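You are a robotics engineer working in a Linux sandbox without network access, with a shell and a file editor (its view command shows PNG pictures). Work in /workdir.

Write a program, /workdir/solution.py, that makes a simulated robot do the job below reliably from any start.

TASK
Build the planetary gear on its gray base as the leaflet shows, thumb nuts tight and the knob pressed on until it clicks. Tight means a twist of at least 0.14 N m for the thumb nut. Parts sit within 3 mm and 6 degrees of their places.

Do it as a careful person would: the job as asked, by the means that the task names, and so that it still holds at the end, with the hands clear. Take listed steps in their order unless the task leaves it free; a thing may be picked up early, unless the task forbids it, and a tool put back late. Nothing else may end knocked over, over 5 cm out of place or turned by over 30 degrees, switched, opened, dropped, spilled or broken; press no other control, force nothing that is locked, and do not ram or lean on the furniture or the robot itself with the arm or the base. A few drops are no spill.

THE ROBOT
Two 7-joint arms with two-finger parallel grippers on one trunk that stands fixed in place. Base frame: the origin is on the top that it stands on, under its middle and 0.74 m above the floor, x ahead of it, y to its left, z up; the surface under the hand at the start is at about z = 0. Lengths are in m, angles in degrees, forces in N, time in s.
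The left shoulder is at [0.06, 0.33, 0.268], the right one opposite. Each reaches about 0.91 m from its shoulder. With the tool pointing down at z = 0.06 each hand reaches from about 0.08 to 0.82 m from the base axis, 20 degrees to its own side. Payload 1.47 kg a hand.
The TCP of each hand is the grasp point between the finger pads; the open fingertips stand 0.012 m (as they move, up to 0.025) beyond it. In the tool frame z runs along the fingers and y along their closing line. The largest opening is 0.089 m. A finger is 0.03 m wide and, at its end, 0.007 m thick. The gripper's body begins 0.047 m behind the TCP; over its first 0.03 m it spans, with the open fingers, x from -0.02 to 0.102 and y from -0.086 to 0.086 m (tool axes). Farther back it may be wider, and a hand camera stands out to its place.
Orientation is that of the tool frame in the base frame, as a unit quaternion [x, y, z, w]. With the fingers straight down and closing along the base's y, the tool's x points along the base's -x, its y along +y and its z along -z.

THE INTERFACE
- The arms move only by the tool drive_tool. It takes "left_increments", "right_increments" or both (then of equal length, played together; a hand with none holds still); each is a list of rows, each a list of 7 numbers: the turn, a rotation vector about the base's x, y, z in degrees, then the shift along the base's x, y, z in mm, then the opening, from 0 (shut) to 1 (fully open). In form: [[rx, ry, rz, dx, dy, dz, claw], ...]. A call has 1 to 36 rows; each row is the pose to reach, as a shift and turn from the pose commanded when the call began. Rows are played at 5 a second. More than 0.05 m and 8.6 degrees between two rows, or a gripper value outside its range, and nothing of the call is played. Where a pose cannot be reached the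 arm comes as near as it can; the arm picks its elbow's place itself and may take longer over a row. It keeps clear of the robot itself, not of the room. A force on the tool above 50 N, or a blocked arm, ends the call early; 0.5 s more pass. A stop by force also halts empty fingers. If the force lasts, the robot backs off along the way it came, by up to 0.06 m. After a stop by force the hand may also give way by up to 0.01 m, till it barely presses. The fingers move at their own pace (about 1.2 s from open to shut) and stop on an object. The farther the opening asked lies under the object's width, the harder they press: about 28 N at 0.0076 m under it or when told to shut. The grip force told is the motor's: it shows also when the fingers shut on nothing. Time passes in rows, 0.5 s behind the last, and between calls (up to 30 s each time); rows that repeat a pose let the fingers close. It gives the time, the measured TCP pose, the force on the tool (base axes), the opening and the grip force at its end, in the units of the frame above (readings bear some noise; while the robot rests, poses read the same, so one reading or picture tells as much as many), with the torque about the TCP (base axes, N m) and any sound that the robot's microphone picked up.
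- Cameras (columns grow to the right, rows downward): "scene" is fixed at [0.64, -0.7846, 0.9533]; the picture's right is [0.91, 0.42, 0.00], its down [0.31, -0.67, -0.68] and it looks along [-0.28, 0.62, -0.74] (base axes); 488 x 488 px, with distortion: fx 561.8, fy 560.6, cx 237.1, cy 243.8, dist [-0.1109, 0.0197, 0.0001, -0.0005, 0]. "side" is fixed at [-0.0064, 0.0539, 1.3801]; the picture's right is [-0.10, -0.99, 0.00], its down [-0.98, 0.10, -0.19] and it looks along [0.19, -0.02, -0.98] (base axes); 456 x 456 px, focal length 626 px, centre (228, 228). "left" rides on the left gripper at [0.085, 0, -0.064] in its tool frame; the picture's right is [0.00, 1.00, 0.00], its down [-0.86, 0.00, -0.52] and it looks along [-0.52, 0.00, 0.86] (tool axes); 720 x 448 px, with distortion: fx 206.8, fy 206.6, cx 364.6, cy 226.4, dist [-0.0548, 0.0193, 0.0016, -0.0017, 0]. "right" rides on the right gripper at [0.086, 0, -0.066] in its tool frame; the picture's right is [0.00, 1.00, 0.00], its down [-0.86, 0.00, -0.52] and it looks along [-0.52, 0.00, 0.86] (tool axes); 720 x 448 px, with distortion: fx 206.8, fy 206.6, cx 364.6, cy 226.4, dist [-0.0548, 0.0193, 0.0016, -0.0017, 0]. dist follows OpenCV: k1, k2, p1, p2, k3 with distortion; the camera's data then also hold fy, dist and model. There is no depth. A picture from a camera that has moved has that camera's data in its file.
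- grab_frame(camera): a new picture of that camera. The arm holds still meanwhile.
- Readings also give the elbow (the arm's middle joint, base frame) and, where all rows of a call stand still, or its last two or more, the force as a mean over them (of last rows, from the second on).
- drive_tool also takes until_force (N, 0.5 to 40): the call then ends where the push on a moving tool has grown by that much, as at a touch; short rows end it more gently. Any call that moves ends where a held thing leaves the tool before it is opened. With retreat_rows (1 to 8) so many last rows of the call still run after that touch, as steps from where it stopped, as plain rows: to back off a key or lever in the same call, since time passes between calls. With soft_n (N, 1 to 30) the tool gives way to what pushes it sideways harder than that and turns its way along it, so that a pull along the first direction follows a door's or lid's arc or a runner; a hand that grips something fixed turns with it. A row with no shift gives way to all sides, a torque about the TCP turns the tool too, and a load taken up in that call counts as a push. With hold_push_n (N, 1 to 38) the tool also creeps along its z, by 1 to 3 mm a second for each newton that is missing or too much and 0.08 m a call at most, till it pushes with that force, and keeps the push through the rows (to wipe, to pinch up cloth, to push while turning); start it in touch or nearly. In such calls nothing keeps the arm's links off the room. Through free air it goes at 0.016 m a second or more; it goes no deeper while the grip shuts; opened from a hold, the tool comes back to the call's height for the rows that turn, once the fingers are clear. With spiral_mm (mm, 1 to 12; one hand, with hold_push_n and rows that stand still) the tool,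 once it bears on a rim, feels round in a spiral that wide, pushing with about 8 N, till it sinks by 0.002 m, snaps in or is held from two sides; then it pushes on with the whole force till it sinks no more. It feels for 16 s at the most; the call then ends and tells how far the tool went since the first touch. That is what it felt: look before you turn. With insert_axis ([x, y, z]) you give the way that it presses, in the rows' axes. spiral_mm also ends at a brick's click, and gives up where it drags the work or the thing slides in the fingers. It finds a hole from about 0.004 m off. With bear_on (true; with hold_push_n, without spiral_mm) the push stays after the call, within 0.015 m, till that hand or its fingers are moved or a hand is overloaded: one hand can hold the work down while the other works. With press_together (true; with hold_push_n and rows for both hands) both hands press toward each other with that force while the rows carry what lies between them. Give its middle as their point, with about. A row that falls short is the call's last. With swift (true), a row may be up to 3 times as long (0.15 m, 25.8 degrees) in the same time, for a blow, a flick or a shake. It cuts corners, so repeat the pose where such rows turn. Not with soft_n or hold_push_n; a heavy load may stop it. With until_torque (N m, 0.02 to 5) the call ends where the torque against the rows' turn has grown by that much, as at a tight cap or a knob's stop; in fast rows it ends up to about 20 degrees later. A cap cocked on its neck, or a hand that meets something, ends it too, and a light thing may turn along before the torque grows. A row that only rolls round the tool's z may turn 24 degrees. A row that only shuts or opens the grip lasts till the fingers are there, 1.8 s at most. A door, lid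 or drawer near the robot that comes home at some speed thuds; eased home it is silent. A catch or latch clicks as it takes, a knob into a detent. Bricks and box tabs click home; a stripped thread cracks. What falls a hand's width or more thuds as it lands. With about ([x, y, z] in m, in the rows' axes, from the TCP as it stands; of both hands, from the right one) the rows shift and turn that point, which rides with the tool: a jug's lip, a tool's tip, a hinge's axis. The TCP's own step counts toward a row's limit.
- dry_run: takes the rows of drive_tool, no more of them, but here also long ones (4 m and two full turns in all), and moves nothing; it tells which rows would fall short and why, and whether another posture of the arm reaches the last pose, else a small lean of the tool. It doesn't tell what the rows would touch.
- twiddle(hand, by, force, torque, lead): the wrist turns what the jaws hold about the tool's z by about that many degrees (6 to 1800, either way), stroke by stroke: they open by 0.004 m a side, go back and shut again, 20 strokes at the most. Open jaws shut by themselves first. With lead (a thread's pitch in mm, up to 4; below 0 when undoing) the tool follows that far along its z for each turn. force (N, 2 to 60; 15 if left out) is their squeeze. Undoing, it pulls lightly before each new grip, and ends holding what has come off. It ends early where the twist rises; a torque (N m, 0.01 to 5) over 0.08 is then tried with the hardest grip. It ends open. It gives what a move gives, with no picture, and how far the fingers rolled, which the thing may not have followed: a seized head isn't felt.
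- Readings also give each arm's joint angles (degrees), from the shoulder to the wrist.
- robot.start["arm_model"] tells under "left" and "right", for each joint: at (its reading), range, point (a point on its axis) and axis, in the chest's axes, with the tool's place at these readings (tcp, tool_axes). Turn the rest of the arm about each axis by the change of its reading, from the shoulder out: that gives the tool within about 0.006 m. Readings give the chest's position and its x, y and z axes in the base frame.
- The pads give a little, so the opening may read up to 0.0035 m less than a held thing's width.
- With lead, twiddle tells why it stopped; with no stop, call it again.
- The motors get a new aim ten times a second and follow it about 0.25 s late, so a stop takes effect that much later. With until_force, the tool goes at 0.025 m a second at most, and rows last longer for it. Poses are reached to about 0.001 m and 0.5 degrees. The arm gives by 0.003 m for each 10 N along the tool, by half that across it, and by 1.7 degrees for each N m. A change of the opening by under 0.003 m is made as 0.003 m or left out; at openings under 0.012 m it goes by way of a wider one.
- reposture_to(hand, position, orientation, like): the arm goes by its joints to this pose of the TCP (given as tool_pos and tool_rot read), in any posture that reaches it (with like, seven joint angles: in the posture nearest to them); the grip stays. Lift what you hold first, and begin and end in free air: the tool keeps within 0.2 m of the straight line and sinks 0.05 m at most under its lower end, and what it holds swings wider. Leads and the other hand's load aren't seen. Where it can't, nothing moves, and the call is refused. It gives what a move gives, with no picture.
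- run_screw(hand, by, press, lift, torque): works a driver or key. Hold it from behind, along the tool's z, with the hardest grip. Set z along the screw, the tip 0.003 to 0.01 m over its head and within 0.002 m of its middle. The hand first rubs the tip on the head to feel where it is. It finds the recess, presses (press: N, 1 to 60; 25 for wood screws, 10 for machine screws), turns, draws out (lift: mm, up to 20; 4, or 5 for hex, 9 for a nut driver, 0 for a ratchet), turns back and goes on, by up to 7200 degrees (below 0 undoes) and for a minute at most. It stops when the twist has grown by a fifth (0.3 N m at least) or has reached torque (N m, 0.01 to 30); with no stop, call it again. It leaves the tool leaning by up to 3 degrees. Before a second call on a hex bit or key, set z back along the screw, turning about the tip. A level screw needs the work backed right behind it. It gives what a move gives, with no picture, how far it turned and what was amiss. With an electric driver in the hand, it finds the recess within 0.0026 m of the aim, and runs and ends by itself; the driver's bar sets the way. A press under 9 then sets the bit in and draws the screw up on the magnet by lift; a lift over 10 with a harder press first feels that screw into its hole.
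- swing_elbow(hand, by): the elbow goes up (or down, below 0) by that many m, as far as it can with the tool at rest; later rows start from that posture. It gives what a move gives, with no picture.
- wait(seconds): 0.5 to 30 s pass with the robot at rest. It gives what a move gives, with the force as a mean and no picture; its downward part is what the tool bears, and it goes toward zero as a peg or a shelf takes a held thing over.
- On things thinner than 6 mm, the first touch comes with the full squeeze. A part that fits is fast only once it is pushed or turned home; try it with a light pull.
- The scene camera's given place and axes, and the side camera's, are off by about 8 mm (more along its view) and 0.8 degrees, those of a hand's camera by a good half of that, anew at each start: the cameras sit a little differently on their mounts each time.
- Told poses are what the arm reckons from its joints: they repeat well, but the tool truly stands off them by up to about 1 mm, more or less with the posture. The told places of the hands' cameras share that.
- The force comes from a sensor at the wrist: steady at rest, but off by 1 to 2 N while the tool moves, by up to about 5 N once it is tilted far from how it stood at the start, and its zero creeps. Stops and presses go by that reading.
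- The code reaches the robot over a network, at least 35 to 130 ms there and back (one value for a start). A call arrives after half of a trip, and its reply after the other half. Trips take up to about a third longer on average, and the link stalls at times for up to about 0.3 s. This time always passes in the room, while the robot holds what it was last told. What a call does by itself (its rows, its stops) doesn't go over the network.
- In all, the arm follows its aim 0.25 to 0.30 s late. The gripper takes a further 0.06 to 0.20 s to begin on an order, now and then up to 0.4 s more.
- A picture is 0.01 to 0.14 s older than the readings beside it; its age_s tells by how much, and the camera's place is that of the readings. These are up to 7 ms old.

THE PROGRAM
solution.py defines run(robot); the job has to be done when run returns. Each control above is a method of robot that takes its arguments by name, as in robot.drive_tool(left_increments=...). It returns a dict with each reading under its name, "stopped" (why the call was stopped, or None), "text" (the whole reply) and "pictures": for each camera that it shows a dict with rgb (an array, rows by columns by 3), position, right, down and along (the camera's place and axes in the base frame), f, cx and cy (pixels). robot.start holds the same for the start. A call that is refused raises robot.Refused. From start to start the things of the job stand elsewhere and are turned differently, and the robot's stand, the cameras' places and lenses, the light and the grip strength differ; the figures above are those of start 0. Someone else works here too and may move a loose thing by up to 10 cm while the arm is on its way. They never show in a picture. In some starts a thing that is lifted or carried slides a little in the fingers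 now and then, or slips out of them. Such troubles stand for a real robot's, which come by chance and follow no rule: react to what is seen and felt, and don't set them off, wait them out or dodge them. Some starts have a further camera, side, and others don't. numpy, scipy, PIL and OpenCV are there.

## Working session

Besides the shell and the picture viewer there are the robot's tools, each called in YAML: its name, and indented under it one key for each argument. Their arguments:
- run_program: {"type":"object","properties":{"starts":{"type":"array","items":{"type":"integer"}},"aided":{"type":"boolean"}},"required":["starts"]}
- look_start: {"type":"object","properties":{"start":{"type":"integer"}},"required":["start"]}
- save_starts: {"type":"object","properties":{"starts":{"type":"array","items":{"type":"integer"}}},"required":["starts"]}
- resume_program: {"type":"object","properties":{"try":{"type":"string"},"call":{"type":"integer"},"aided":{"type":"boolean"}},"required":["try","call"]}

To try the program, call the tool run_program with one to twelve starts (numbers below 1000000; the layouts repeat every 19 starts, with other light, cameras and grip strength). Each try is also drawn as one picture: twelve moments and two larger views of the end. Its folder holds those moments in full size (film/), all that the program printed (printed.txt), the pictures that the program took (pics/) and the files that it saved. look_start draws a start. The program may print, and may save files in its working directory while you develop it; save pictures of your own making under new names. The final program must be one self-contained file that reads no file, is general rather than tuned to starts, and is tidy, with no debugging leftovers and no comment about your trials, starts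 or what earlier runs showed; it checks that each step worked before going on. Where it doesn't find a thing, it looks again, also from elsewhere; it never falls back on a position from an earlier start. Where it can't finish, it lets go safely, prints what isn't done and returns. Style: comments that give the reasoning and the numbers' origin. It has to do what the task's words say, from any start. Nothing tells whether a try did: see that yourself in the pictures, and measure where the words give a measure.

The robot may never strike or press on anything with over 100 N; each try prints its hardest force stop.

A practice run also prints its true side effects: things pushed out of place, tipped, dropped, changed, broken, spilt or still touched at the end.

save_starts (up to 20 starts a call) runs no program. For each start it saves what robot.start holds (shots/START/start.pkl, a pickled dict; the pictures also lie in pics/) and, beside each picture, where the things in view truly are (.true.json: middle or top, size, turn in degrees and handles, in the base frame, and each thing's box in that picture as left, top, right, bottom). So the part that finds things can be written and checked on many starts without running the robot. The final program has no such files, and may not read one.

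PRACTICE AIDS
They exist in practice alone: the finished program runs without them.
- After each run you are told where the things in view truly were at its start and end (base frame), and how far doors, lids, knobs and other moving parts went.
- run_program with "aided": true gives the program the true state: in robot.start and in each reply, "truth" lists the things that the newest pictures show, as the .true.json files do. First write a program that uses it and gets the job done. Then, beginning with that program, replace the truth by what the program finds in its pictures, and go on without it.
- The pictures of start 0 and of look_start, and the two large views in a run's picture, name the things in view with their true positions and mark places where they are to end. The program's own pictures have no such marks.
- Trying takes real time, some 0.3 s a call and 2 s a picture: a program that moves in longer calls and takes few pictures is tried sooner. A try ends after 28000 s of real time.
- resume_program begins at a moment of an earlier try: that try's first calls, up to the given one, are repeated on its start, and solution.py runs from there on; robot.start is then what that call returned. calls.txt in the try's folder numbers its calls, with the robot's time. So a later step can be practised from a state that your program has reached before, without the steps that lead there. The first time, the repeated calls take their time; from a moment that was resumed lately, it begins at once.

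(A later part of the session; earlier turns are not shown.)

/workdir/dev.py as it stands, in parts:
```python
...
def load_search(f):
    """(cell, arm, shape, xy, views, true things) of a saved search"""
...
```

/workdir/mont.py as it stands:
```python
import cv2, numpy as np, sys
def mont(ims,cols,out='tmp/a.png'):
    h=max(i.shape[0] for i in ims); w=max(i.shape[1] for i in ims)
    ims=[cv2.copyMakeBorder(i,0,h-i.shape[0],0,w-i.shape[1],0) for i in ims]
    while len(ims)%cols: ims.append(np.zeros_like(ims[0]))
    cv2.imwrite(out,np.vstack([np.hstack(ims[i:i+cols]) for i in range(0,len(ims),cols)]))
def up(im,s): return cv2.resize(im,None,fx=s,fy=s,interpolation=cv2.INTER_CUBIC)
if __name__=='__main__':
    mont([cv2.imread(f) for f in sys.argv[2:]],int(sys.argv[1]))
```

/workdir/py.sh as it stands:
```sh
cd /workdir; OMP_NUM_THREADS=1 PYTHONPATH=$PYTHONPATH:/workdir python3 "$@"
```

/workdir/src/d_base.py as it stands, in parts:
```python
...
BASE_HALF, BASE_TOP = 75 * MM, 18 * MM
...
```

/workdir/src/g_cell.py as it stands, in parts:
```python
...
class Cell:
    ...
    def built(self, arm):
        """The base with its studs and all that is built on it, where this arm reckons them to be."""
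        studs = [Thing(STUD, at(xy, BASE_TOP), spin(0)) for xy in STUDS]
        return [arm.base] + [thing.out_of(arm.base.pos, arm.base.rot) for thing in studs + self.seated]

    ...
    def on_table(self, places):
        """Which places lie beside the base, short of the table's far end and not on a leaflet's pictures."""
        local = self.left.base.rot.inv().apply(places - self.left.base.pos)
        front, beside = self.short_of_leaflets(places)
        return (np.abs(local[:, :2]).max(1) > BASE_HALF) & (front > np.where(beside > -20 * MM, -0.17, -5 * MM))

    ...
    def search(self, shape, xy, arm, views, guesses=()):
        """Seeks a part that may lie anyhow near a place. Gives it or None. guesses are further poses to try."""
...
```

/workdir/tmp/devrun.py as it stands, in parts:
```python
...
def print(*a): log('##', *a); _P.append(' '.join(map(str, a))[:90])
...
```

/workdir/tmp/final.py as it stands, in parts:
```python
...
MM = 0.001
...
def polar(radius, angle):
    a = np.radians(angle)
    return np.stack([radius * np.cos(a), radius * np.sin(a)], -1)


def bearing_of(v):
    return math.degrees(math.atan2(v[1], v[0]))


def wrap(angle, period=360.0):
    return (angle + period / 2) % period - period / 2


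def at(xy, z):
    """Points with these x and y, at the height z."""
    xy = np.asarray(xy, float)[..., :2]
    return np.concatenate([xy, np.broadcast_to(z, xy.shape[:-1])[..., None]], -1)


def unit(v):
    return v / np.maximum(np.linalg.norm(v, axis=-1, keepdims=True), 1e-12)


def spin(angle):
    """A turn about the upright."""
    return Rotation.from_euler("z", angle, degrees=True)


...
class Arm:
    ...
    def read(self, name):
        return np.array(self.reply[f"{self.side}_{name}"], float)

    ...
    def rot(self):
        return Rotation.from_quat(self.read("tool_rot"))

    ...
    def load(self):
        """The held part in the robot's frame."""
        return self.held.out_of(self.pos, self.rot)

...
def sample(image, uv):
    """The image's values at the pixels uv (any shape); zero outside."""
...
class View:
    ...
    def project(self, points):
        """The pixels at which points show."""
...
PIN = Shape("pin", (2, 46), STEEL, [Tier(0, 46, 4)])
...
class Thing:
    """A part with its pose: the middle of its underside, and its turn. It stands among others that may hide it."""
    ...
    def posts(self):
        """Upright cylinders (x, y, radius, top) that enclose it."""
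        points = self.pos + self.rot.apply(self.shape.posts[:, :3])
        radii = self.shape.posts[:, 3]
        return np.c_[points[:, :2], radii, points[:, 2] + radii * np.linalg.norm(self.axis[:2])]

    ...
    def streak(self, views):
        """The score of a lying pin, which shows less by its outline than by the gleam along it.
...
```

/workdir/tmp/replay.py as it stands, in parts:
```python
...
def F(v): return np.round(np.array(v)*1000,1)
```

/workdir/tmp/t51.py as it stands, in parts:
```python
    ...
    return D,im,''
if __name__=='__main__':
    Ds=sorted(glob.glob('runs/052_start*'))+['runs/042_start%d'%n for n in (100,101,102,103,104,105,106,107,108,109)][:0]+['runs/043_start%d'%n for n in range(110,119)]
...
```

```bash
cd /workdir; cat tmp/t57.py; echo ------; cat tmp/t59.py; echo -----; cat dev.py; echo ----; cat devtail.py; echo; ls runs/054_start100 | head -40; nproc
```

```text
from replay import *
import builtins
for n in (121,126,116):
    c,arm,sh,xy,V,T=load_search('runs/054_start100/search%03d.pkl'%n)
    _s=settled; L=[]
    def settled2(r,v,k): t=_s(r,v,k); L.append(t); return t
    import dev; dev.settled=settled2
    t=c.search(sh,xy,arm,V); dev.settled=_s
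    print(n,'best',F(t.middle),t.merit)
    for t in sorted(L,key=lambda t:-t.merit)[:5]: print('   ',F(t.middle),round(t.tilt),round(bearing_of(t.axis)),round(t.merit,2),'streak',round(t.streak(V),2),[round(t.streak([v]),2) for v in V],'out',round(t.stands_out(V),2))
    best=None
    for h in range(60,120,3):
        for dx in range(-3,4):
            r=Rotation.from_euler('ZY',[h,90],degrees=True); t=Thing(PIN,np.array([.410+dx/1000,.041,.004])-r.apply([0,0,.023]),r); m=t.streak(V)
            if best is None or m>best[0]: best=m,h,dx,t
    print('  true',best[:3],[round(best[3].streak([v]),2) for v in V],best[3].stands_out(V),best[3].sunk(c.things))
------
from replay import *
import dev
ims=[]
for n in (121,126,116):
    c,arm,sh,xy,V,T=load_search('runs/054_start100/search%03d.pkl'%n)
    L=[]; _t=dev.triangulate
    def tri(t,s,v): t=_t(t,s,v); L.append(t); return t
    dev.triangulate=tri; c.search(sh,xy,arm,V); dev.triangulate=_t
    L.sort(key=lambda t:-t.merit)
    near=[(k,F(t.middle),round(t.tilt),round(bearing_of(t.axis)),round(t.merit,2)) for k,t in enumerate(L) if np.linalg.norm(t.middle-[.41,.041,.004])<0.008]
    print(n,len(L),[round(t.merit,2) for t in L[:20:3]],near[:4])
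    if n==121:
        t=[t for t in L if np.linalg.norm(t.middle-[.41,.041,.004])<0.008][0]
        ims+=[cv2.resize(show(v,t,half=40,s=4),(320,320)) for v in V]+[cv2.resize(show(v,L[0],half=40,s=4),(320,320)) for v in V]
mont(ims,4)
-----
"""offline helpers: load the program's modules and saved pictures"""
import glob, json, re, sys, time, pickle, os
import numpy as np, cv2
from mont import mont, up
def build(extra=''):
    return ''.join(open(f).read() for f in sorted(glob.glob('/workdir/src/*.py')))+extra
exec(compile(build(),'built','exec'),globals())
def pic(png):
    c=json.load(open(png[:-4]+'.json')); c['rgb']=cv2.imread(png)[:,:,::-1].copy(); return c
def bgr(v): return np.ascontiguousarray(v.rgb[:,:,::-1]).astype(np.uint8)
def dots(im,uv,s=1,col=(0,255,0),o=(0,0),r=1):
    for p in np.asarray(uv).reshape(-1,2):
        if np.isfinite(p).all() and abs(p).max()<1e4: cv2.circle(im,(int(round(((p[0]-o[0]+.5)*s-.5)*8)),int(round(((p[1]-o[1]+.5)*s-.5)*8))),int(r*8),col,-1,cv2.LINE_AA,3)
    return im
def crop(v,uv0,half,s):
    o=np.round(uv0).astype(int)-half
    im=cv2.copyMakeBorder(bgr(v),300,300,300,300,0)[o[1]+300:o[1]+300+2*half,o[0]+300:o[0]+300+2*half]
    return up(im,s),o
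def label(im,t,y=12,col=(0,255,255)): cv2.putText(im,t,(2,y),0,0.42,col,1,cv2.LINE_AA); return im
def run_pics(D):
    """the program's pictures, in the order taken"""
    fs=[f for f in glob.glob(D+'/pics/*.png') if not os.path.basename(f).startswith('000_')]
    return sorted(fs,key=lambda f:int(os.path.basename(f).split('_')[0]))
def rec(D):
    r=json.load(open(D+'/rec.json')); fs=run_pics(D)
    def view(n):
        f=fs[n-1]; side='left' if 'left' in f else 'right'
        v=View(pic(f),np.array(r['cal'][side][0])); v.side=side; v.file=f; return v
    r['view']=view; return r
def hand_of(v,side=None):
    """tool pose from the told camera place (offline only)"""
    place,axes=v.told
    y=axes[0]; a=axes[2]; d=axes[1]
    s,c=0.515,0.857
    z=c*a-s*d; x=np.cross(y,z); R=Rotation.from_matrix(np.array([x,y,z]).T)
    return place-R.apply([0.0865,0,-0.066]),R
def show(v,t,half=None,s=5,col=(0,255,0),txt=''):
    uv0=v.project(t.pos+t.rot.apply([0,0,t.shape.height/2])); d=np.linalg.norm(t.pos-v.place)
    half=half or int(1.25*207/d*max(t.shape.radius,t.shape.height*0.5)+6)
    im,o=crop(v,np.clip(uv0,0,[720,448]),half,s); dots(im,t.edges(v)[1],s,col,o,0.9); return label(im,txt)
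KIND={'ball bearing':BEARING,'planet pin':PIN,'flanged bushing':BUSHING,'planet gear':PLANET,'tall spacer':SPACER,'sun gear':SUN,'ring gear':RING,'carrier plate':CARRIER}
def cview(r,n):
    v=r['view'](n); v.spare_fingers(*hand_of(v),0.089); return v
def bestfit(v,sh,p,free=None):
    yaws=np.arange(0,sh.period,4 if sh.period<60 else 6)[:: 1 if sh.period<360 else 999] if sh.period>10 else np.arange(0,8.5,1.5)
    return max((Thing(sh,p,spin(y)).fit([v],free or ON_A_LEVEL,(3,2,1.5,1.2)) for y in yaws),key=lambda t:t.merit)
RUNS=sorted(glob.glob('/workdir/runs/02[23]_*'))
def slope_of(v,p): return np.hypot(*(p[:2]-v.place[:2]))/v.place[2]
class Run:
    """a dev run: views with the fingers spared, and the log's lines"""
    def __init__(s,D):
        s.D=D; s.fs=run_pics(D); s.L=open(D+'/log.txt').read().split('\n'); s.cal=pickle.load(open(D+'/cal.pkl','rb'))
        s.gaps={}; g={'l':0.089,'r':0.089}
        for l in s.L:
            m=re.match(r'\s*\d+ \w+ ([lr]) .* g([\d.]+)',l)
            if m: g[m[1]]=float(m[2])/1000
            m=re.match(r'\s*\d+ pic#(\d+) (\w)',l)
            if m: s.gaps[int(m[1])]=g[m[2]]
    def view(s,n):
        f=s.fs[n-1]; side='left' if 'left' in os.path.basename(f) else 'right'
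        v=View(pic(f),s.cal[side][0]); v.hand=hand_of(v); v.spare_fingers(*v.hand,s.gaps[n]); v.side=side; return v
SH={s.name:s for s in KINDS+[PIN]}
def load_search(f):
    """(cell, arm, shape, xy, views, true things) of a saved search"""
    d=pickle.load(open(f,'rb')); r=Run(os.path.dirname(f))
    class R: start=pickle.load(open('/workdir/shots/0/start.pkl','rb'))
    c=Builder(R)
    for arm in c.arms: m,p,y=r.cal[arm.side]; arm.mount=m; arm.base=Thing(BASE,p,spin(y))
    arm=c.left if d['side']=='left' else c.right; arm.base=Thing(BASE,d['base'][0],spin(d['base'][1])); c.base=c.left.base.pos[:2]
    c.things=[Thing(SH[n],p,Rotation.from_quat(q)) for n,p,q in d['things']]; c.seated=[Thing(SH[n],p,Rotation.from_quat(q)) for n,p,q in d['seated']]
    V=[r.view(n) for n in range(d['pic']-d['n']+1,d['pic']+1)]; sh=SH[d['shape']]
    T=[t for t in d['truth'] or [] if KIND.get(t['name'],NUT if 'nut' in t['name'] else KNOB) is sh]
    return c,arm,sh,d['xy'],V,T
----

# ======== development only ========
_LOG = open('log.txt', 'w')
def log(*a): _LOG.write(' '.join(map(str, a)) + '\n'); _LOG.flush()
def _f(v, s=1000, n=1): return '[' + ' '.join('%.*f' % (n, x * s) for x in v) + ']'
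class Proxy:
    def __init__(s, r): s.r = r; s.start = r.start; s.Refused = r.Refused; s.n = 0; s.last = r.start; s.pics = 0; s.truth = None
    def __getattr__(s, name):
        def call(**kw):
            try: r = getattr(s.r, name)(**kw)
            except s.Refused as e:
                log('   REFUSED', name, str(e)[:90], kw.get('hand'), _f(kw.get('position', []))); raise
            if name == 'dry_run':
                log('   dry', r['text'][:200].replace('\n', ' ')); return r
            s.n += 1
            if name == 'grab_frame':
                s.pics += 1; s.truth = r.get('truth'); log('%4d pic#%d %s' % (s.n, s.pics, kw['camera'])); return r
            s.last = r
            d = kw.get('hand') or ('left' if 'left_increments' in kw else 'right' if 'right_increments' in kw else 'left')
            ex = [(k, v) for k, v in r.items() if not (k.startswith(('left', 'right', 'chest', 'hardest', 'stops so', 'stopped')) or k in ('t', 'text', 'pictures', 'truth'))]
            o = {k: v for k, v in kw.items() if k not in ('hand', 'left_increments', 'right_increments', 'position', 'orientation', 'like')}
            R = Rotation.from_quat(r[d + '_tool_rot'])
            log('%4d %s %s %.0f' % (s.n, name[:4], d[0], r['t']), _f(r[d + '_tool_pos']), 'y%.1f' % wrap(bearing_of(R.apply([0, 1, 0])) - 90), 'F' + _f(r[d + '_ft_force'], 1), 'T' + _f(r[d + '_ft_torque'], 1, 2), 'g%.1f' % (r[d + '_finger_gap'] * 1000), o or '', ('STOP ' + r['stopped'].split('): ')[-1][:50]) if r['stopped'] else '', ex or '')
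            return r
        return call

cal.pkl
calls.txt
film
film.png
log.txt
pics
printed.txt
search037.pkl
search074.pkl
search096.pkl
search100.pkl
search104.pkl
search108.pkl
search112.pkl
search116.pkl
search121.pkl
search126.pkl
search131.pkl
search136.pkl
search141.pkl
search146.pkl
search163.pkl
search167.pkl
search171.pkl
search175.pkl
search179.pkl
search184.pkl
solution.py
2
```

```bash
cd /workdir; sh py.sh tmp/t59.py; cat tmp/devrun.py; cat tmp/replay.py; ls runs/*/search*.pkl | wc -l
```

```text
121 389 [0.3, 0.2, np.float64(0.18), np.float64(0.16), np.float64(0.15), np.float64(0.14), np.float64(0.14)] [(26, array([408.9,  36. ,   4. ]), 90, -67, 0.12), (76, array([416.1,  44.5,   4. ]), 90, -90, -0.03), (77, array([415.8,  41.7,   4. ]), 90, -90, -0.04), (78, array([402.4,  40.6,   4. ]), 90, -67, -0.04)]
126 368 [0.41, 0.2, 0.17, np.float64(0.17), np.float64(0.16), np.float64(0.16), np.float64(0.15)] [(19, array([409.5,  35.5,   4. ]), 90, -67, 0.14), (41, array([408.2,  44.5,   4. ]), 90, -67, 0.08), (69, array([416.3,  43.5,   4. ]), 90, 90, 0.0), (73, array([403.2,  44.5,   4. ]), 90, -75, -0.03)]
116 803 [0.45, 0.4, 0.39, 0.33, 0.3, 0.26, np.float64(0.21)] []
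import builtins, traceback, pickle, time
def print(*a): log('##', *a); _P.append(' '.join(map(str, a))[:90])
_P = []
_TN = {'bearing':'ball bearing','pin':'planet pin','bushing':'flanged bushing','planet gear':'planet gear','spacer':'tall spacer','sun gear':'sun gear','ring gear':'ring gear','carrier':'carrier plate','thumb nut':'thumb nut','knob':'hand knob'}
def _true(robot, thing):
    T = [t for t in (robot.truth or []) if t['name'] == _TN[thing.shape.name]]
    if not T: return ''
    t = min(T, key=lambda t: np.linalg.norm(t['centre'] - thing.middle))
    return 'TRUE %s yaw %.0f tilt %.0f' % (_f(np.array(t['centre']) - thing.middle), wrap(t['yaw'] - thing.yaw, thing.shape.period) if thing.shape.lobes else 0, t['tilt'])
def _wrap(name, after):
    f = getattr(Builder, name)
    def g(self, *a):
        pre = a[0].load if name == 'inspect' else None; t0 = time.process_time()
        r = f(self, *a); self.dt = time.process_time() - t0; after(self, r, pre, *a); return r
    setattr(Builder, name, g)
_wrap('inspect', lambda s, r, pre, arm: log('#H', pre.shape.name[:4], 'pic', s.robot.pics, 'took', _f(arm.load.pos - pre.pos), _true(s.robot, pre)))
_wrap('check', lambda s, r, pre, seat, view: log('#C', seat.shape.name[:4], 'pic', s.robot.pics, '%s m%.2f ok' % (_f(r.pos - seat.pos), r.merit) if r else 'NOT', _true(s.robot, seat)))
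def _srch(s, r, pre, shape, xy, arm, views, *g):
    log('#S', shape.name[:4], 'pic', s.robot.pics, 'at', _f(xy, 1000, 0), '%d views %.0fs' % (len(views), s.dt), r and '%s tilt %.0f m%.2f %s' % (_f(r.middle), math.degrees(math.acos(np.clip(r.axis[2], -1, 1))), r.merit, _true(s.robot, r)))
    pickle.dump(dict(shape=shape.name, xy=xy, n=len(views), pic=s.robot.pics, mount=arm.mount, side=arm.side, truth=s.robot.truth, base=(arm.base.pos, arm.base.yaw), gap=arm.gap,
        things=[(t.shape.name, t.pos, t.rot.as_quat()) for t in s.things], seated=[(t.shape.name, t.pos, t.rot.as_quat()) for t in s.seated]), open('search%03d.pkl' % s.robot.pics, 'wb'))
_wrap('search', _srch)
_wrap('base_stands', lambda s, r, pre, arm, view: log('#B', r))
_wrap('follow_base', lambda s, r, pre: log('#B now', _f(s.left.base.pos), '%.2f' % s.left.base.yaw))
def _prep(s, r, pre):
    log('#B start', _f(s.left.base.pos), '%.2f' % s.left.base.yaw)
    pickle.dump({a.side: (a.mount, a.base.pos, a.base.yaw) for a in s.arms}, open('cal.pkl', 'wb'))
_wrap('prepare', _prep)
_take = Builder.take
def _tk(self, thing):
    log('#F', thing.shape.name, ' '.join('%s%s%.0f' % (t.shape.name[:3], _f(t.pos[:2], 1000, 0), t.merit * 100) for t in [thing] + [t for t in self.things if t is not thing and (t.shape is thing.shape or not self.seated)]))
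    return _take(self, thing)
Builder.take = _tk
_run = run
def run(robot):
    robot = Proxy(robot)
    try: _run(robot)
    except Exception: log(traceback.format_exc()); _P.append(traceback.format_exc()[-150:])
    builtins.print('\n'.join(_P[-6:]))
"""offline: rebuild the state after prepare() from the recorded pictures of any run"""
import os,sys; os.chdir('/workdir'); sys.path.insert(0,'.')
from dev import *
ST=pickle.load(open(sorted(glob.glob('shots/*/start.pkl'))[0],'rb'))
class Fake:
    class Refused(Exception): pass
    def __init__(s,D):
        s.fs=run_pics(D); s.k=0; s.start=dict(ST); s.start['pictures']={n:pic(f'{D}/pics/000_{n}.png') for n in ('left','right')}
        s.r=dict(ST); s.r['stopped']=None
    def reposture_to(s,hand,position,orientation,like):
        s.r=dict(s.r); s.r[hand+'_tool_pos']=position; s.r[hand+'_tool_rot']=orientation; return s.r
    def drive_tool(s,**k):
        s.r=dict(s.r)
        for h in ('left','right'):
            if h+'_increments' in k: s.r[h+'_tool_pos']=np.array(s.r[h+'_tool_pos'])+np.array(k[h+'_increments'][-1][3:6])/1000
        return s.r
    def grab_frame(s,camera):
        f=s.fs[s.k]; s.k+=1; assert camera in os.path.basename(f),f
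        return {'pictures':{camera:pic(f)}}
def prepared(D):
    b=Builder(Fake(D)); b.prepare(); return b
def view_of(b,D,name,gap):
    v=View(pic(f'{D}/pics/{name}.png'),(b.left if 'left' in name else b.right).mount); v.spare_fingers(*hand_of(v),gap); return v
def F(v): return np.round(np.array(v)*1000,1)
753
```

View /workdir/tmp/a.png

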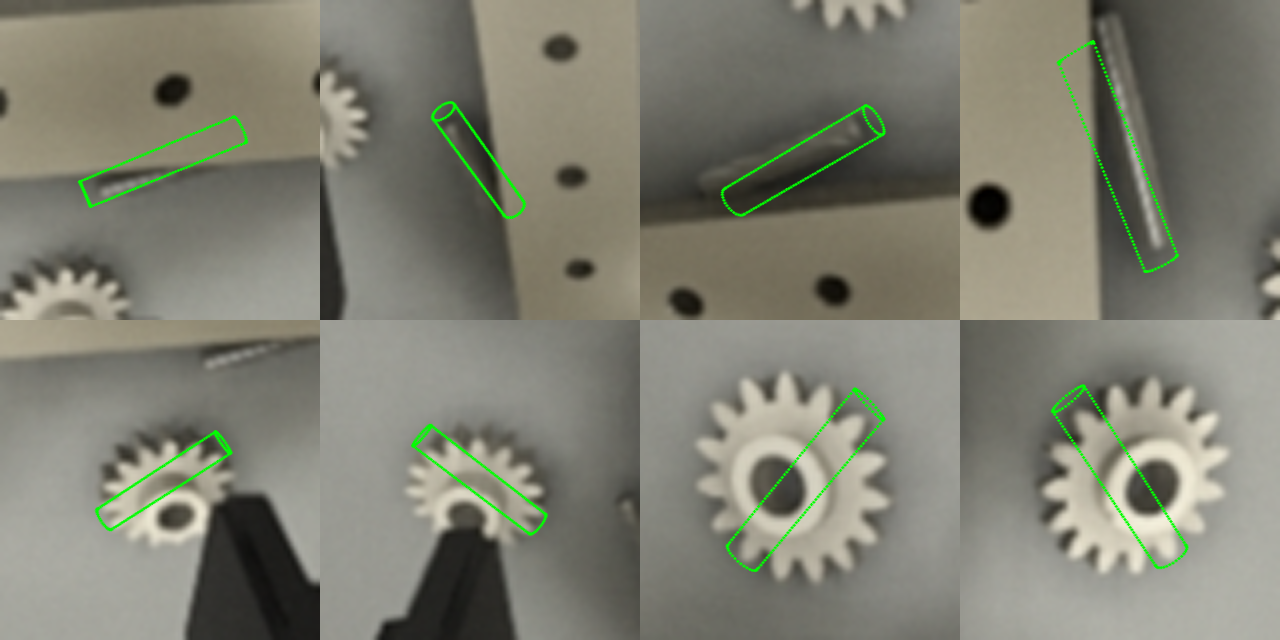

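```bash
cd /workdir; cp -r src tmp/src_v9; cat > tmp/pinb.py <<'E'
from replay import *
import dev
fs=[]
for f in sorted(glob.glob('runs/*/search*.pkl')):
    d=pickle.load(open(f,'rb'))
    if d['shape']=='pin' and d['truth'] and os.path.exists(os.path.dirname(f)+'/cal.pkl'): fs.append(f)
part=int(sys.argv[1]) if len(sys.argv)>1 else None
if len(sys.argv)>2: exec(open(sys.argv[2]).read(),dev.__dict__)
for k,f in enumerate(fs):
    if part is not None and k%2!=part: continue
    try: c,arm,sh,xy,V,T=load_search(f)
    except Exception as e: print(f,'ERR',e); continue
    known=[t for t in c.things+c.built(arm) if t.shape is PIN]
    loose=[t for t in T if all(np.linalg.norm(t['centre']-k.middle)>0.005 for k in known) and t['tilt']>20]
    t0=time.process_time(); b=c.search(sh,xy,arm,V); dt=time.process_time()-t0
    tt=min(loose,key=lambda t:np.linalg.norm(t['centre'][:2]-xy),default=None)
    far=tt and np.linalg.norm(tt['centre'][:2]-xy)
    err=np.linalg.norm(tt['centre']-b.middle) if tt and b else 9
    print(f[5:-4].replace('start','').replace('search',''),'true',(F(tt['centre']).round().tolist(),round(tt['tilt']),round(far*1000)) if tt else None,'| best',(F(b.middle).round().tolist(),round(b.tilt),round(b.merit,2)) if b else None,'OK' if err<0.006 and b.merit>0.3 else 'weak' if err<0.006 else 'FALSE' if b and b.merit>0.3 else '-', '%.0fs'%dt,flush=True)
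E
(sh py.sh tmp/pinb.py 0 > tmp/pb0.txt 2>&1 &) ; sh py.sh tmp/pinb.py 1 > tmp/pb1.txt 2>&1; sleep 20; sort tmp/pb0.txt tmp/pb1.txt | tee tmp/pb_old.txt
```

```text
032_47/048 true None | best ([380.0, -143.0, 23.0], 0, np.float64(0.52)) FALSE 4s
033_51/042 true ([328.0, 18.0, 4.0], 90, 40) | best ([328.0, 22.0, 4.0], 90, np.float64(0.33)) OK 17s
033_51/063 true ([328.0, 18.0, 4.0], 90, 111) | best ([329.0, 16.0, 4.0], 90, np.float64(0.45)) OK 3s
033_51/069 true ([472.0, 22.0, 4.0], 90, 2) | best ([472.0, 20.0, 4.0], 90, np.float64(0.81)) OK 3s
033_51/085 true ([472.0, 22.0, 4.0], 90, 190) | best ([299.0, 150.0, 43.0], 1, np.float64(0.19)) - 15s
033_51/101 true ([472.0, 22.0, 4.0], 90, 190) | best ([304.0, 95.0, 38.0], 21, np.float64(0.18)) - 15s
033_51/117 true ([472.0, 22.0, 4.0], 90, 190) | best ([376.0, 209.0, 13.0], 45, np.float64(0.19)) - 15s
033_52/067 true None | best ([300.0, 151.0, 41.0], 2, np.float64(0.37)) FALSE 11s
034_58/055 true None | best ([434.0, -119.0, 41.0], 2, np.float64(0.46)) FALSE 2s
034_58/060 true None | best ([612.0, -123.0, 4.0], 90, np.float64(0.25)) - 3s
034_58/071 true None | best ([434.0, -121.0, 40.0], 1, np.float64(0.48)) FALSE 2s
034_58/091 true None | best ([434.0, -120.0, 41.0], 2, np.float64(0.42)) FALSE 2s
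037_83/053 true None | best ([436.0, -5.0, 42.0], 2, np.float64(0.33)) FALSE 4s
045_70/047 true None | best ([304.0, 111.0, 41.0], 0, np.float64(0.55)) FALSE 15s
045_70/057 true ([325.0, 91.0, 22.0], 90, 31) | best ([341.0, 209.0, 15.0], 41, np.float64(0.3)) FALSE 16s
045_70/062 true ([325.0, 91.0, 22.0], 90, 119) | best ([325.0, 89.0, 22.0], 89, np.float64(0.28)) weak 11s
045_70/066 true ([325.0, 91.0, 22.0], 90, 14) | best ([332.0, 85.0, 21.0], 96, np.float64(0.33)) FALSE 17s
045_70/071 true ([325.0, 91.0, 22.0], 90, 9) | best ([328.0, 91.0, 23.0], 93, np.float64(0.32)) OK 19s
045_70/079 true ([314.0, 76.0, 22.0], 90, 25) | best ([313.0, 74.0, 22.0], 88, np.float64(0.52)) OK 16s
045_70/084 true ([314.0, 76.0, 22.0], 90, 2) | best ([313.0, 74.0, 23.0], 93, np.float64(0.57)) OK 18s
045_71/050 true None | best ([294.0, 184.0, 41.0], 2, np.float64(0.48)) FALSE 11s
045_71/060 true ([295.0, 145.0, 22.0], 90, 27) | best ([298.0, 143.0, 22.0], 93, np.float64(0.63)) OK 12s
045_78/044 true ([349.0, 261.0, 22.0], 90, 21) | best ([344.0, 266.0, 21.0], 82, np.float64(0.29)) - 13s
045_78/063 true ([300.0, 278.0, 22.0], 90, 14) | best ([298.0, 279.0, 20.0], 90, np.float64(0.48)) OK 14s
045_78/068 true ([300.0, 278.0, 22.0], 90, 2) | best ([353.0, 246.0, 24.0], 88, np.float64(0.6)) FALSE 13s
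045_78/097 true ([293.0, 278.0, 22.0], 90, 21) | best ([292.0, 278.0, 23.0], 89, np.float64(0.37)) OK 14s
045_78/105 true ([286.0, 278.0, 22.0], 90, 39) | best ([285.0, 279.0, 22.0], 91, np.float64(0.45)) OK 12s
045_78/110 true ([240.0, -82.0, 4.0], 90, 1) | best ([233.0, -81.0, 4.0], 90, np.float64(0.85)) FALSE 3s
045_78/115 true ([294.0, 284.0, 41.0], 180, 24) | best ([293.0, 285.0, 40.0], 1, np.float64(0.5)) OK 14s
045_79/069 true ([349.0, 193.0, 22.0], 90, 26) | best ([347.0, 194.0, 23.0], 94, np.float64(0.41)) OK 16s
045_79/077 true ([379.0, 211.0, 22.0], 90, 9) | best ([379.0, 211.0, 20.0], 89, np.float64(0.39)) OK 11s
045_79/086 true None | best ([306.0, 160.0, 40.0], 1, np.float64(0.51)) FALSE 15s
054_100/074 true ([410.0, 41.0, 4.0], 90, 187) | best ([506.0, 243.0, 23.0], 0, np.float64(0.22)) - 3s
054_100/096 true ([410.0, 41.0, 4.0], 90, 256) | best ([294.0, 358.0, 23.0], 0, np.float64(0.26)) - 11s
054_100/100 true ([410.0, 41.0, 4.0], 90, 338) | best ([237.0, 325.0, 23.0], 0, np.float64(0.19)) - 9s
054_100/104 true ([410.0, 41.0, 4.0], 90, 194) | best ([455.0, -199.0, 23.0], 0, np.float64(0.11)) - 3s
054_100/108 true ([410.0, 41.0, 4.0], 90, 247) | best ([658.0, 68.0, 4.0], 90, np.float64(0.15)) - 2s
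054_100/112 true ([410.0, 41.0, 4.0], 90, 283) | best ([234.0, -195.0, 54.0], 6, np.float64(-0.04)) - 2s
054_100/116 true ([410.0, 41.0, 4.0], 90, 183) | best ([377.0, -47.0, 4.0], 90, np.float64(0.47)) FALSE 3s
054_100/121 true ([410.0, 41.0, 4.0], 90, 94) | best ([379.0, -47.0, 4.0], 91, np.float64(0.4)) FALSE 3s
054_100/126 true ([410.0, 41.0, 4.0], 90, 94) | best ([379.0, -47.0, 4.0], 90, np.float64(0.41)) FALSE 3s
054_100/131 true ([410.0, 41.0, 4.0], 90, 93) | best ([380.0, -47.0, 4.0], 90, np.float64(0.41)) FALSE 3s
054_100/136 true ([410.0, 41.0, 4.0], 90, 93) | best ([379.0, -46.0, 4.0], 90, np.float64(0.33)) FALSE 3s
054_100/141 true ([410.0, 41.0, 4.0], 90, 92) | best ([380.0, -46.0, 4.0], 90, np.float64(0.37)) FALSE 3s
054_100/146 true ([410.0, 41.0, 4.0], 90, 92) | best ([372.0, -47.0, 4.0], 90, np.float64(0.23)) - 3s
054_100/163 true ([410.0, 41.0, 4.0], 90, 256) | best ([430.0, 360.0, 23.0], 0, np.float64(0.13)) - 11s
054_100/167 true ([410.0, 41.0, 4.0], 90, 194) | best ([521.0, -238.0, 23.0], 0, np.float64(0.1)) - 3s
054_100/171 true ([410.0, 41.0, 4.0], 90, 247) | best ([646.0, 68.0, 4.0], 90, np.float64(0.04)) - 2s
054_100/175 true ([410.0, 41.0, 4.0], 90, 283) | best ([282.0, -199.0, 23.0], 0, np.float64(-0.02)) - 3s
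054_100/179 true ([410.0, 41.0, 4.0], 90, 183) | best ([376.0, -47.0, 4.0], 90, np.float64(0.41)) FALSE 4s
054_100/184 true ([410.0, 41.0, 4.0], 90, 95) | best ([379.0, -47.0, 4.0], 90, np.float64(0.42)) FALSE 3s
054_116/056 true ([131.0, 84.0, 4.0], 90, 28) | best ([130.0, 83.0, 4.0], 90, np.float64(0.98)) OK 3s
054_116/061 true ([239.0, -37.0, 4.0], 90, 1) | best ([237.0, -38.0, 4.0], 90, np.float64(0.96)) OK 2s
054_119/070 true ([466.0, 152.0, 4.0], 90, 96) | best ([468.0, 153.0, 4.0], 90, np.float64(0.76)) OK 3s
054_119/075 true ([466.0, 152.0, 4.0], 90, 2) | best ([472.0, 151.0, 4.0], 90, np.float64(0.29)) - 5s
054_119/097 true ([466.0, 152.0, 4.0], 90, 197) | best ([293.0, 359.0, 23.0], 0, np.float64(0.22)) - 11s
054_119/101 true ([466.0, 152.0, 4.0], 90, 268) | best ([356.0, 485.0, 23.0], 0, np.float64(0.16)) - 8s
054_119/105 true ([466.0, 152.0, 4.0], 90, 283) | best ([509.0, -94.0, 23.0], 0, np.float64(0.13)) - 3s
054_119/109 true ([466.0, 152.0, 4.0], 90, 276) | best ([648.0, 67.0, 4.0], 90, np.float64(0.25)) - 2s
054_119/111 true ([466.0, 152.0, 4.0], 90, 201) | best ([596.0, 83.0, 4.0], 90, np.float64(0.27)) - 1s
054_119/117 true ([466.0, 152.0, 4.0], 90, 108) | best ([470.0, 152.0, 4.0], 90, np.float64(0.7)) OK 3s
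054_119/122 true ([178.0, -48.0, 4.0], 90, 3) | best ([179.0, -47.0, 4.0], 90, np.float64(1.0)) OK 2s
054_128/059 true None | best ([53.0, 118.0, 23.0], 0, np.float64(0.63)) FALSE 4s
```

```bash
cd /workdir; cat > tmp/t60.py <<'E'
from replay import *
def strip(v,t):
    a=t.axis; n=unit(np.cross(Z,a))
    s,k=np.meshgrid(np.arange(-16,62,0.5),np.arange(-14,14,0.5))
    P=t.pos+s[...,None]*MM*a+k[...,None]*MM*n
    im=sample(v.rgb,v.project(P))[:,:,::-1]
    return np.uint8(np.clip(im*1.3,0,255))
rows=[]
for name in ['033_start51/search042','033_start51/search069','045_start70/search066','045_start71/search060','045_start78/search044','045_start78/search068','045_start78/search110','045_start79/search069','054_start100/search121','054_start116/search056','054_start119/search070','054_start119/search075']:
    c,arm,sh,xy,V,T=load_search('runs/%s.pkl'%name)
    tt=min([t for t in T if 60<t['tilt']<120],key=lambda t:np.linalg.norm(t['centre'][:2]-xy))
    best=max((Thing(PIN,np.array(tt['centre'])-r.apply([0,0,.023]),r) for r in [Rotation.from_euler('ZY',[h,90],degrees=True) for h in range(0,180,2)]),key=lambda t:t.streak(V))
    b=c.search(sh,xy,arm,V)
    print(name,tt['yaw'],round(bearing_of(best.axis)),round(best.streak(V),2),[round(best.streak([v]),2) for v in V],'| best',F(b.middle),round(b.merit,2))
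    row=[strip(v,best) for v in V]+[np.zeros((56,156,3),np.uint8)]*(4-len(V))+[strip(v,b) for v in V]+[np.zeros((56,156,3),np.uint8)]*(4-len(V))
    rows.append(np.hstack([np.pad(r,((1,1),(1,1),(0,0))) for r in row]))
cv2.imwrite('tmp/a.png',np.vstack(rows))
E
sh py.sh tmp/t60.py
```

```text
033_start51/search042 -157.0 122 0.19 [0.21, 0.37, -0.12, 0.31] | best [327.8  22.    4.1] 0.33
033_start51/search069 150.0 60 0.68 [0.61, 0.46, 0.84, 0.78] | best [472.3  20.3   4. ] 0.81
045_start70/search066 -149.0 106 0.4 [0.7, 0.34, 0.26, 0.31] | best [331.5  85.4  20.9] 0.33
045_start71/search060 -33.0 58 0.69 [0.6, 0.73, 0.71, 0.71] | best [297.5 143.2  22.2] 0.63
045_start78/search044 -124.0 152 0.41 [0.47, 0.4, 0.51, 0.26] | best [344.4 266.3  21.3] 0.29
045_start78/search068 -7.0 86 0.41 [0.44, 0.32, 0.43, 0.45] | best [352.9 245.7  24.1] 0.6
045_start78/search110 -180.0 98 0.7 [0.68, 0.46, 0.8, 0.84] | best [233.1 -81.3   4. ] 0.85
045_start79/search069 -52.0 50 0.38 [0.56, 0.24, 0.41, 0.32] | best [347.2 193.7  22.6] 0.41
054_start100/search121 -166.0 116 0.16 [0.15, 0.13, -0.17, 0.52] | best [378.9 -47.3   3.7] 0.4
054_start116/search056 -35.0 56 0.85 [0.87, 0.9, 0.77, 0.84] | best [130.   83.3   4. ] 0.98
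054_start119/search070 171.0 80 0.57 [0.4, 0.44, 0.67, 0.77] | best [468.  153.2   4. ] 0.76
054_start119/search075 171.0 88 0.2 [-0.05, 0.18, 0.49, 0.17] | best [472.4 151.3   4. ] 0.29
```

View /workdir/tmp/a.png

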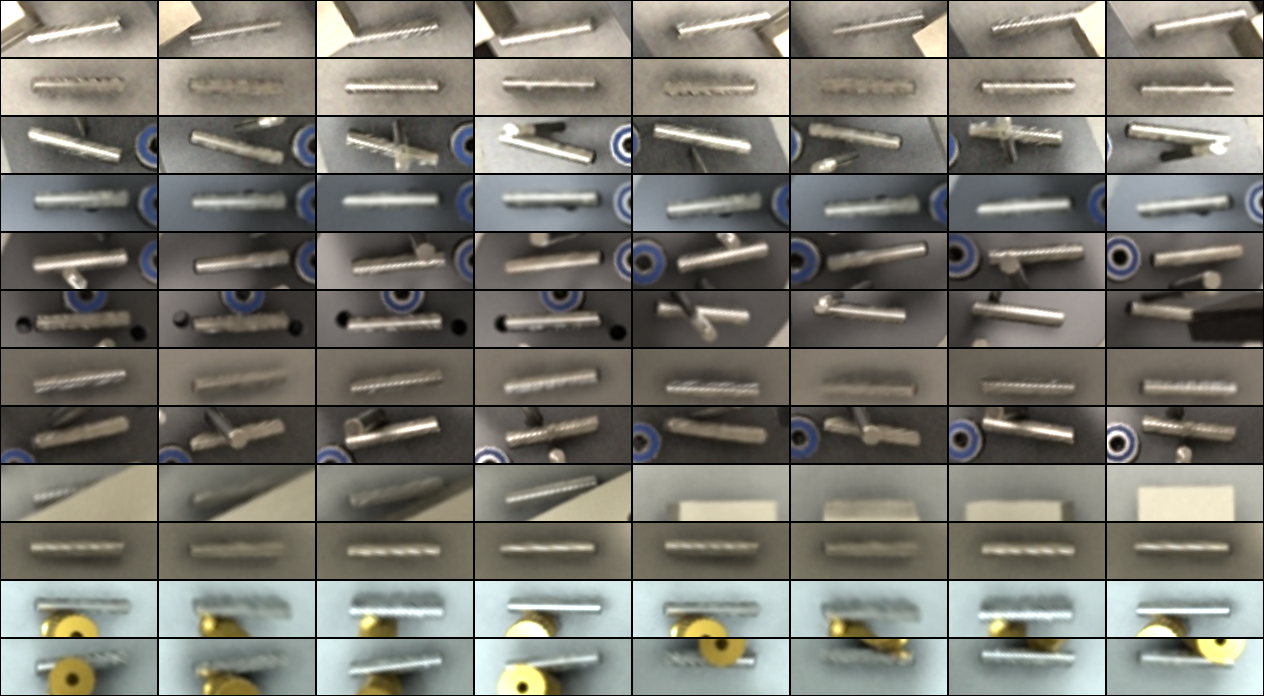

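```bash
cd /workdir; cat > tmp/t61.py <<'E'
from replay import *
def cover(view,known,z):
    m=view.clear.copy()
    for x,y,r,top in np.concatenate([t.posts() for t in known]):
        if top>z:
            c=np.array([x,y])+polar(r,np.arange(0,360,30))
            cv2.fillConvexPoly(m,cv2.convexHull(np.round(view.project(np.r_[at(c,z),at(c,top)])).astype(np.int32)),0)
    return m
PAR=dict(w=3,sat=0.1,dil=5,sm=5,floor=0.5,lo=0.0)
def gleams(views,grid,covers,w,sat,dil,sm,floor,lo):
    tot=cnt=0
    for view,cv in zip(views,covers):
        uv=view.project(grid)
        light=cv2.blur(sample(view.tone,uv)[...,0],(sm,1)); shown=np.float32(sample(cv,uv))
        ridge=light-np.maximum(np.roll(light,w,0),np.roll(light,-w,0))
        ridge=np.clip((ridge-lo)/sat,0,1)*shown
        ends=cv2.blur(cv2.dilate(ridge,np.ones((3,1))),(12,1))
        inside=cv2.blur(ridge,(43,1))-0.7*np.maximum(np.roll(ends,31,1),np.roll(ends,-31,1))
        tot=tot+cv2.GaussianBlur(cv2.dilate(inside,np.ones((dil,1))),(1,5),1); cnt=cnt+cv2.blur(shown,(43,1))
    return tot/np.maximum(cnt,max(floor*len(views),1.5))
def scan(c,arm,xy,V,level,P):
    known=c.things+c.built(arm); z=level+4*MM
    covers=[cover(v,known,z) for v in V]; out=[]
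    if level: xy=c.base
    n=110 if level else 170
    g=np.stack(np.meshgrid(np.arange(-n,n),np.arange(-n,n)),-1)*MM
    for h in range(0,180,5):
        grid=at(g,z)@spin(h).as_matrix().T+at(xy,0.0)
        s=gleams(V,grid,covers,**P)
        ok=np.linalg.norm(g,axis=2)<(n-35)*MM
        on=c.on_table(grid.reshape(-1,3)).reshape(s.shape) if not level else np.abs(arm.base.rot.inv().apply(grid.reshape(-1,3)-arm.base.pos)[:,:2]).max(1).reshape(s.shape)<BASE_HALF
        s=np.where(ok&on,s,-1)
        peak=(s==cv2.dilate(s,np.ones((15,31))))&(s>0.05)
        out+=[(float(a),p,h) for a,p in zip(s[peak],grid[peak])]
    return sorted(out,key=lambda e:-e[0])
if __name__=='__main__':
    for a in sys.argv[2:]: k,v=a.split('='); PAR[k]=eval(v)
    fs=['runs/%s_start%s/search%s.pkl'%re.match(r'(\d+)_(\d+)/(\d+)',l).groups() for l in open('tmp/pb_old.txt')]
    for k,f in enumerate(fs):
        if k%2!=int(sys.argv[1]): continue
        c,arm,sh,xy,V,T=load_search(f); t0=time.process_time()
        L=scan(c,arm,xy,V,0.0,PAR)+(scan(c,arm,xy,V,BASE_TOP,PAR) if np.linalg.norm(xy-c.base)<0.15 else []); L.sort(key=lambda e:-e[0])
        TT=[t for t in T if 60<t['tilt']<120]
        d=lambda e:min([np.linalg.norm(e[1]-t['centre']) for t in TT],default=9)
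        good=[e for e in L if d(e)<0.012]; bad=[e for e in L if d(e)>0.03]
        s=''
        if good:
            e=good[0]; t=min(TT,key=lambda t:np.linalg.norm(e[1]-t['centre'])); dd=spin(-(t['yaw']+90)).apply(e[1]-t['centre'])
            s='TRUE %.2f along %.0f across %.1f dh %.0f'%(e[0],dd[0]*1e3,dd[1]*1e3,wrap(e[2]-t['yaw']-90,180))
        elif any(np.linalg.norm(t['centre'][:2]-xy)<0.13 for t in TT): s='MISSED'
        print(f[5:-4].replace('start','').replace('search',''),'false %.2f %s %d'%(bad[0][0],F(bad[0][1]).round().astype(int),bad[0][2]) if bad else '',s,'%.0fs'%(time.process_time()-t0),flush=True)
E
cat > tmp/two.sh <<'E'
# usage: two.sh script args  -> runs both halves, sorted
s=$1; shift
sh py.sh $s 0 "$@" > tmp/h0.txt 2>&1 &
sh py.sh $s 1 "$@" > tmp/h1.txt 2>&1; wait; sort tmp/h0.txt tmp/h1.txt
E
sh tmp/two.sh tmp/t61.py
```

```text
032_47/048 false 0.42 [351 -23   4] 30  1s
033_51/042 false 0.42 [337 -12   4] 100 TRUE 0.96 along 2 across -1.0 dh -3 2s
033_51/063 false 0.38 [321  48   4] 90 TRUE 0.94 along 4 across -1.0 dh 2 2s
033_51/069 false 0.22 [492  44   4] 40 TRUE 0.87 along 2 across 1.1 dh 0 1s
033_51/085 false 0.23 [449 130   4] 5  2s
033_51/101 false 0.28 [449 130   4] 5  2s
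033_51/117 false 0.30 [449 131   4] 5  2s
033_52/067 false 0.22 [298 148  22] 10  2s
034_58/055 false 0.16 [ 566 -117    4] 85  1s
034_58/060 false 0.19 [ 607 -196    4] 80  1s
034_58/071 false 0.09 [471 -10   4] 100  1s
034_58/091 false 0.09 [484 -11   4] 40  1s
037_83/053 false 0.22 [569 -16   4] 95  1s
045_70/047 false 0.34 [299 106  22] 0  2s
045_70/057 false 0.36 [314 120  22] 95 TRUE 0.92 along 2 across -1.7 dh -1 2s
045_70/062 false 0.34 [337  60  22] 105 TRUE 0.93 along 3 across -2.7 dh -1 2s
045_70/066 false 0.40 [316 120  22] 85 TRUE 0.91 along 2 across -1.7 dh -1 2s
045_70/071 false 0.35 [315 122  22] 90 TRUE 0.95 along 1 across -1.6 dh -1 2s
045_70/079 false 0.28 [306 110  22] 85 TRUE 0.90 along -1 across 0.7 dh 0 2s
045_70/084 false 0.26 [306 108  22] 80 TRUE 0.92 along -1 across 1.7 dh 0 2s
045_71/050 false 0.25 [287 200  22] 105  2s
045_71/060 false 0.34 [318 170  22] 40 TRUE 0.87 along -0 across -2.6 dh 3 2s
045_78/044 false 0.43 [321 273  22] 170 TRUE 0.98 along -1 across -1.2 dh -1 1s
045_78/063 false 0.21 [317 308  22] 30 TRUE 0.97 along 0 across -1.3 dh 0 1s
045_78/068 false 0.22 [311 311  22] 55 TRUE 0.98 along 0 across -1.3 dh 0 2s
045_78/097 false 0.33 [298 310  22] 70 TRUE 0.86 along 0 across 1.6 dh -2 2s
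045_78/105 false 0.31 [298 312  22] 50 TRUE 0.79 along -2 across -0.7 dh -2 2s
045_78/110 false 0.32 [ 261 -190    4] 0 TRUE 0.95 along -0 across -1.1 dh 0 1s
045_78/115 false 0.25 [280 294  22] 135  2s
045_79/069 false 0.32 [318 177  22] 5 TRUE 0.76 along 0 across -2.0 dh 2 2s
045_79/077 false 0.40 [358 189  22] 50 TRUE 0.91 along -1 across -1.5 dh 2 2s
045_79/086 false 0.30 [305 156  22] 10  2s
054_100/074 false 0.24 [612  31   4] 95  1s
054_100/096 false 0.10 [271 154   4] 50  2s
054_100/100 false 0.21 [345 260  22] 90  2s
054_100/104 false 0.30 [ 443 -211    4] 25  1s
054_100/108 false 0.06 [652  62   4] 30  1s
054_100/112 false 0.22 [ 234 -211    4] 95  1s
054_100/116 false 0.30 [ 450 -216    4] 30  1s
054_100/121 false 0.21 [275  30   4] 175 TRUE 0.72 along 0 across 2.2 dh -4 1s
054_100/126 false 0.22 [405   8   4] 50 TRUE 0.69 along 0 across 1.1 dh 1 1s
054_100/131 false 0.18 [274  32   4] 175 TRUE 0.67 along -0 across 2.2 dh 1 1s
054_100/136 false 0.19 [275  31   4] 175 TRUE 0.70 along -1 across 2.4 dh 1 1s
054_100/141 false 0.18 [406   7   4] 55 TRUE 0.74 along 1 across 2.1 dh -4 1s
054_100/146 false 0.19 [405  10   4] 45 TRUE 0.72 along 1 across 1.3 dh 1 1s
054_100/163 false 0.10 [287 148   4] 95  2s
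054_100/167 false 0.31 [ 443 -211    4] 25  1s
054_100/171 false 0.07 [587  57   4] 145  1s
054_100/175 false 0.21 [ 234 -256    4] 90  1s
054_100/179 false 0.28 [ 447 -218    4] 35  1s
054_100/184 false 0.17 [406   8   4] 60 TRUE 0.71 along 1 across 0.7 dh 1 1s
054_116/056 false 0.26 [ 23 -24   4] 90 TRUE 0.90 along -1 across -0.9 dh 0 1s
054_116/061 false 0.23 [235 -68   4] 70 TRUE 0.93 along -1 across -0.5 dh 0 1s
054_119/070 false 0.14 [572  86   4] 85 TRUE 0.83 along -1 across 0.7 dh -1 1s
054_119/075 false 0.21 [468 184   4] 100 TRUE 0.89 along -1 across 1.8 dh -1 1s
054_119/097 false 0.10 [357 200   4] 140  2s
054_119/101 false 0.22 [345 265  22] 90  2s
054_119/105 false 0.30 [ 441 -212    4] 25  1s
054_119/109 false 0.07 [637  65   4] 20  1s
054_119/111 false 0.20 [571  84   4] 95  1s
054_119/117 false 0.12 [612  38   4] 90 TRUE 0.89 along 1 across 0.3 dh -1 1s
054_119/122 false 0.18 [156 -68   4] 55 TRUE 0.97 along -1 across 1.4 dh 1 1s
054_128/059 false 0.47 [-1  1  4] 5  1s
```

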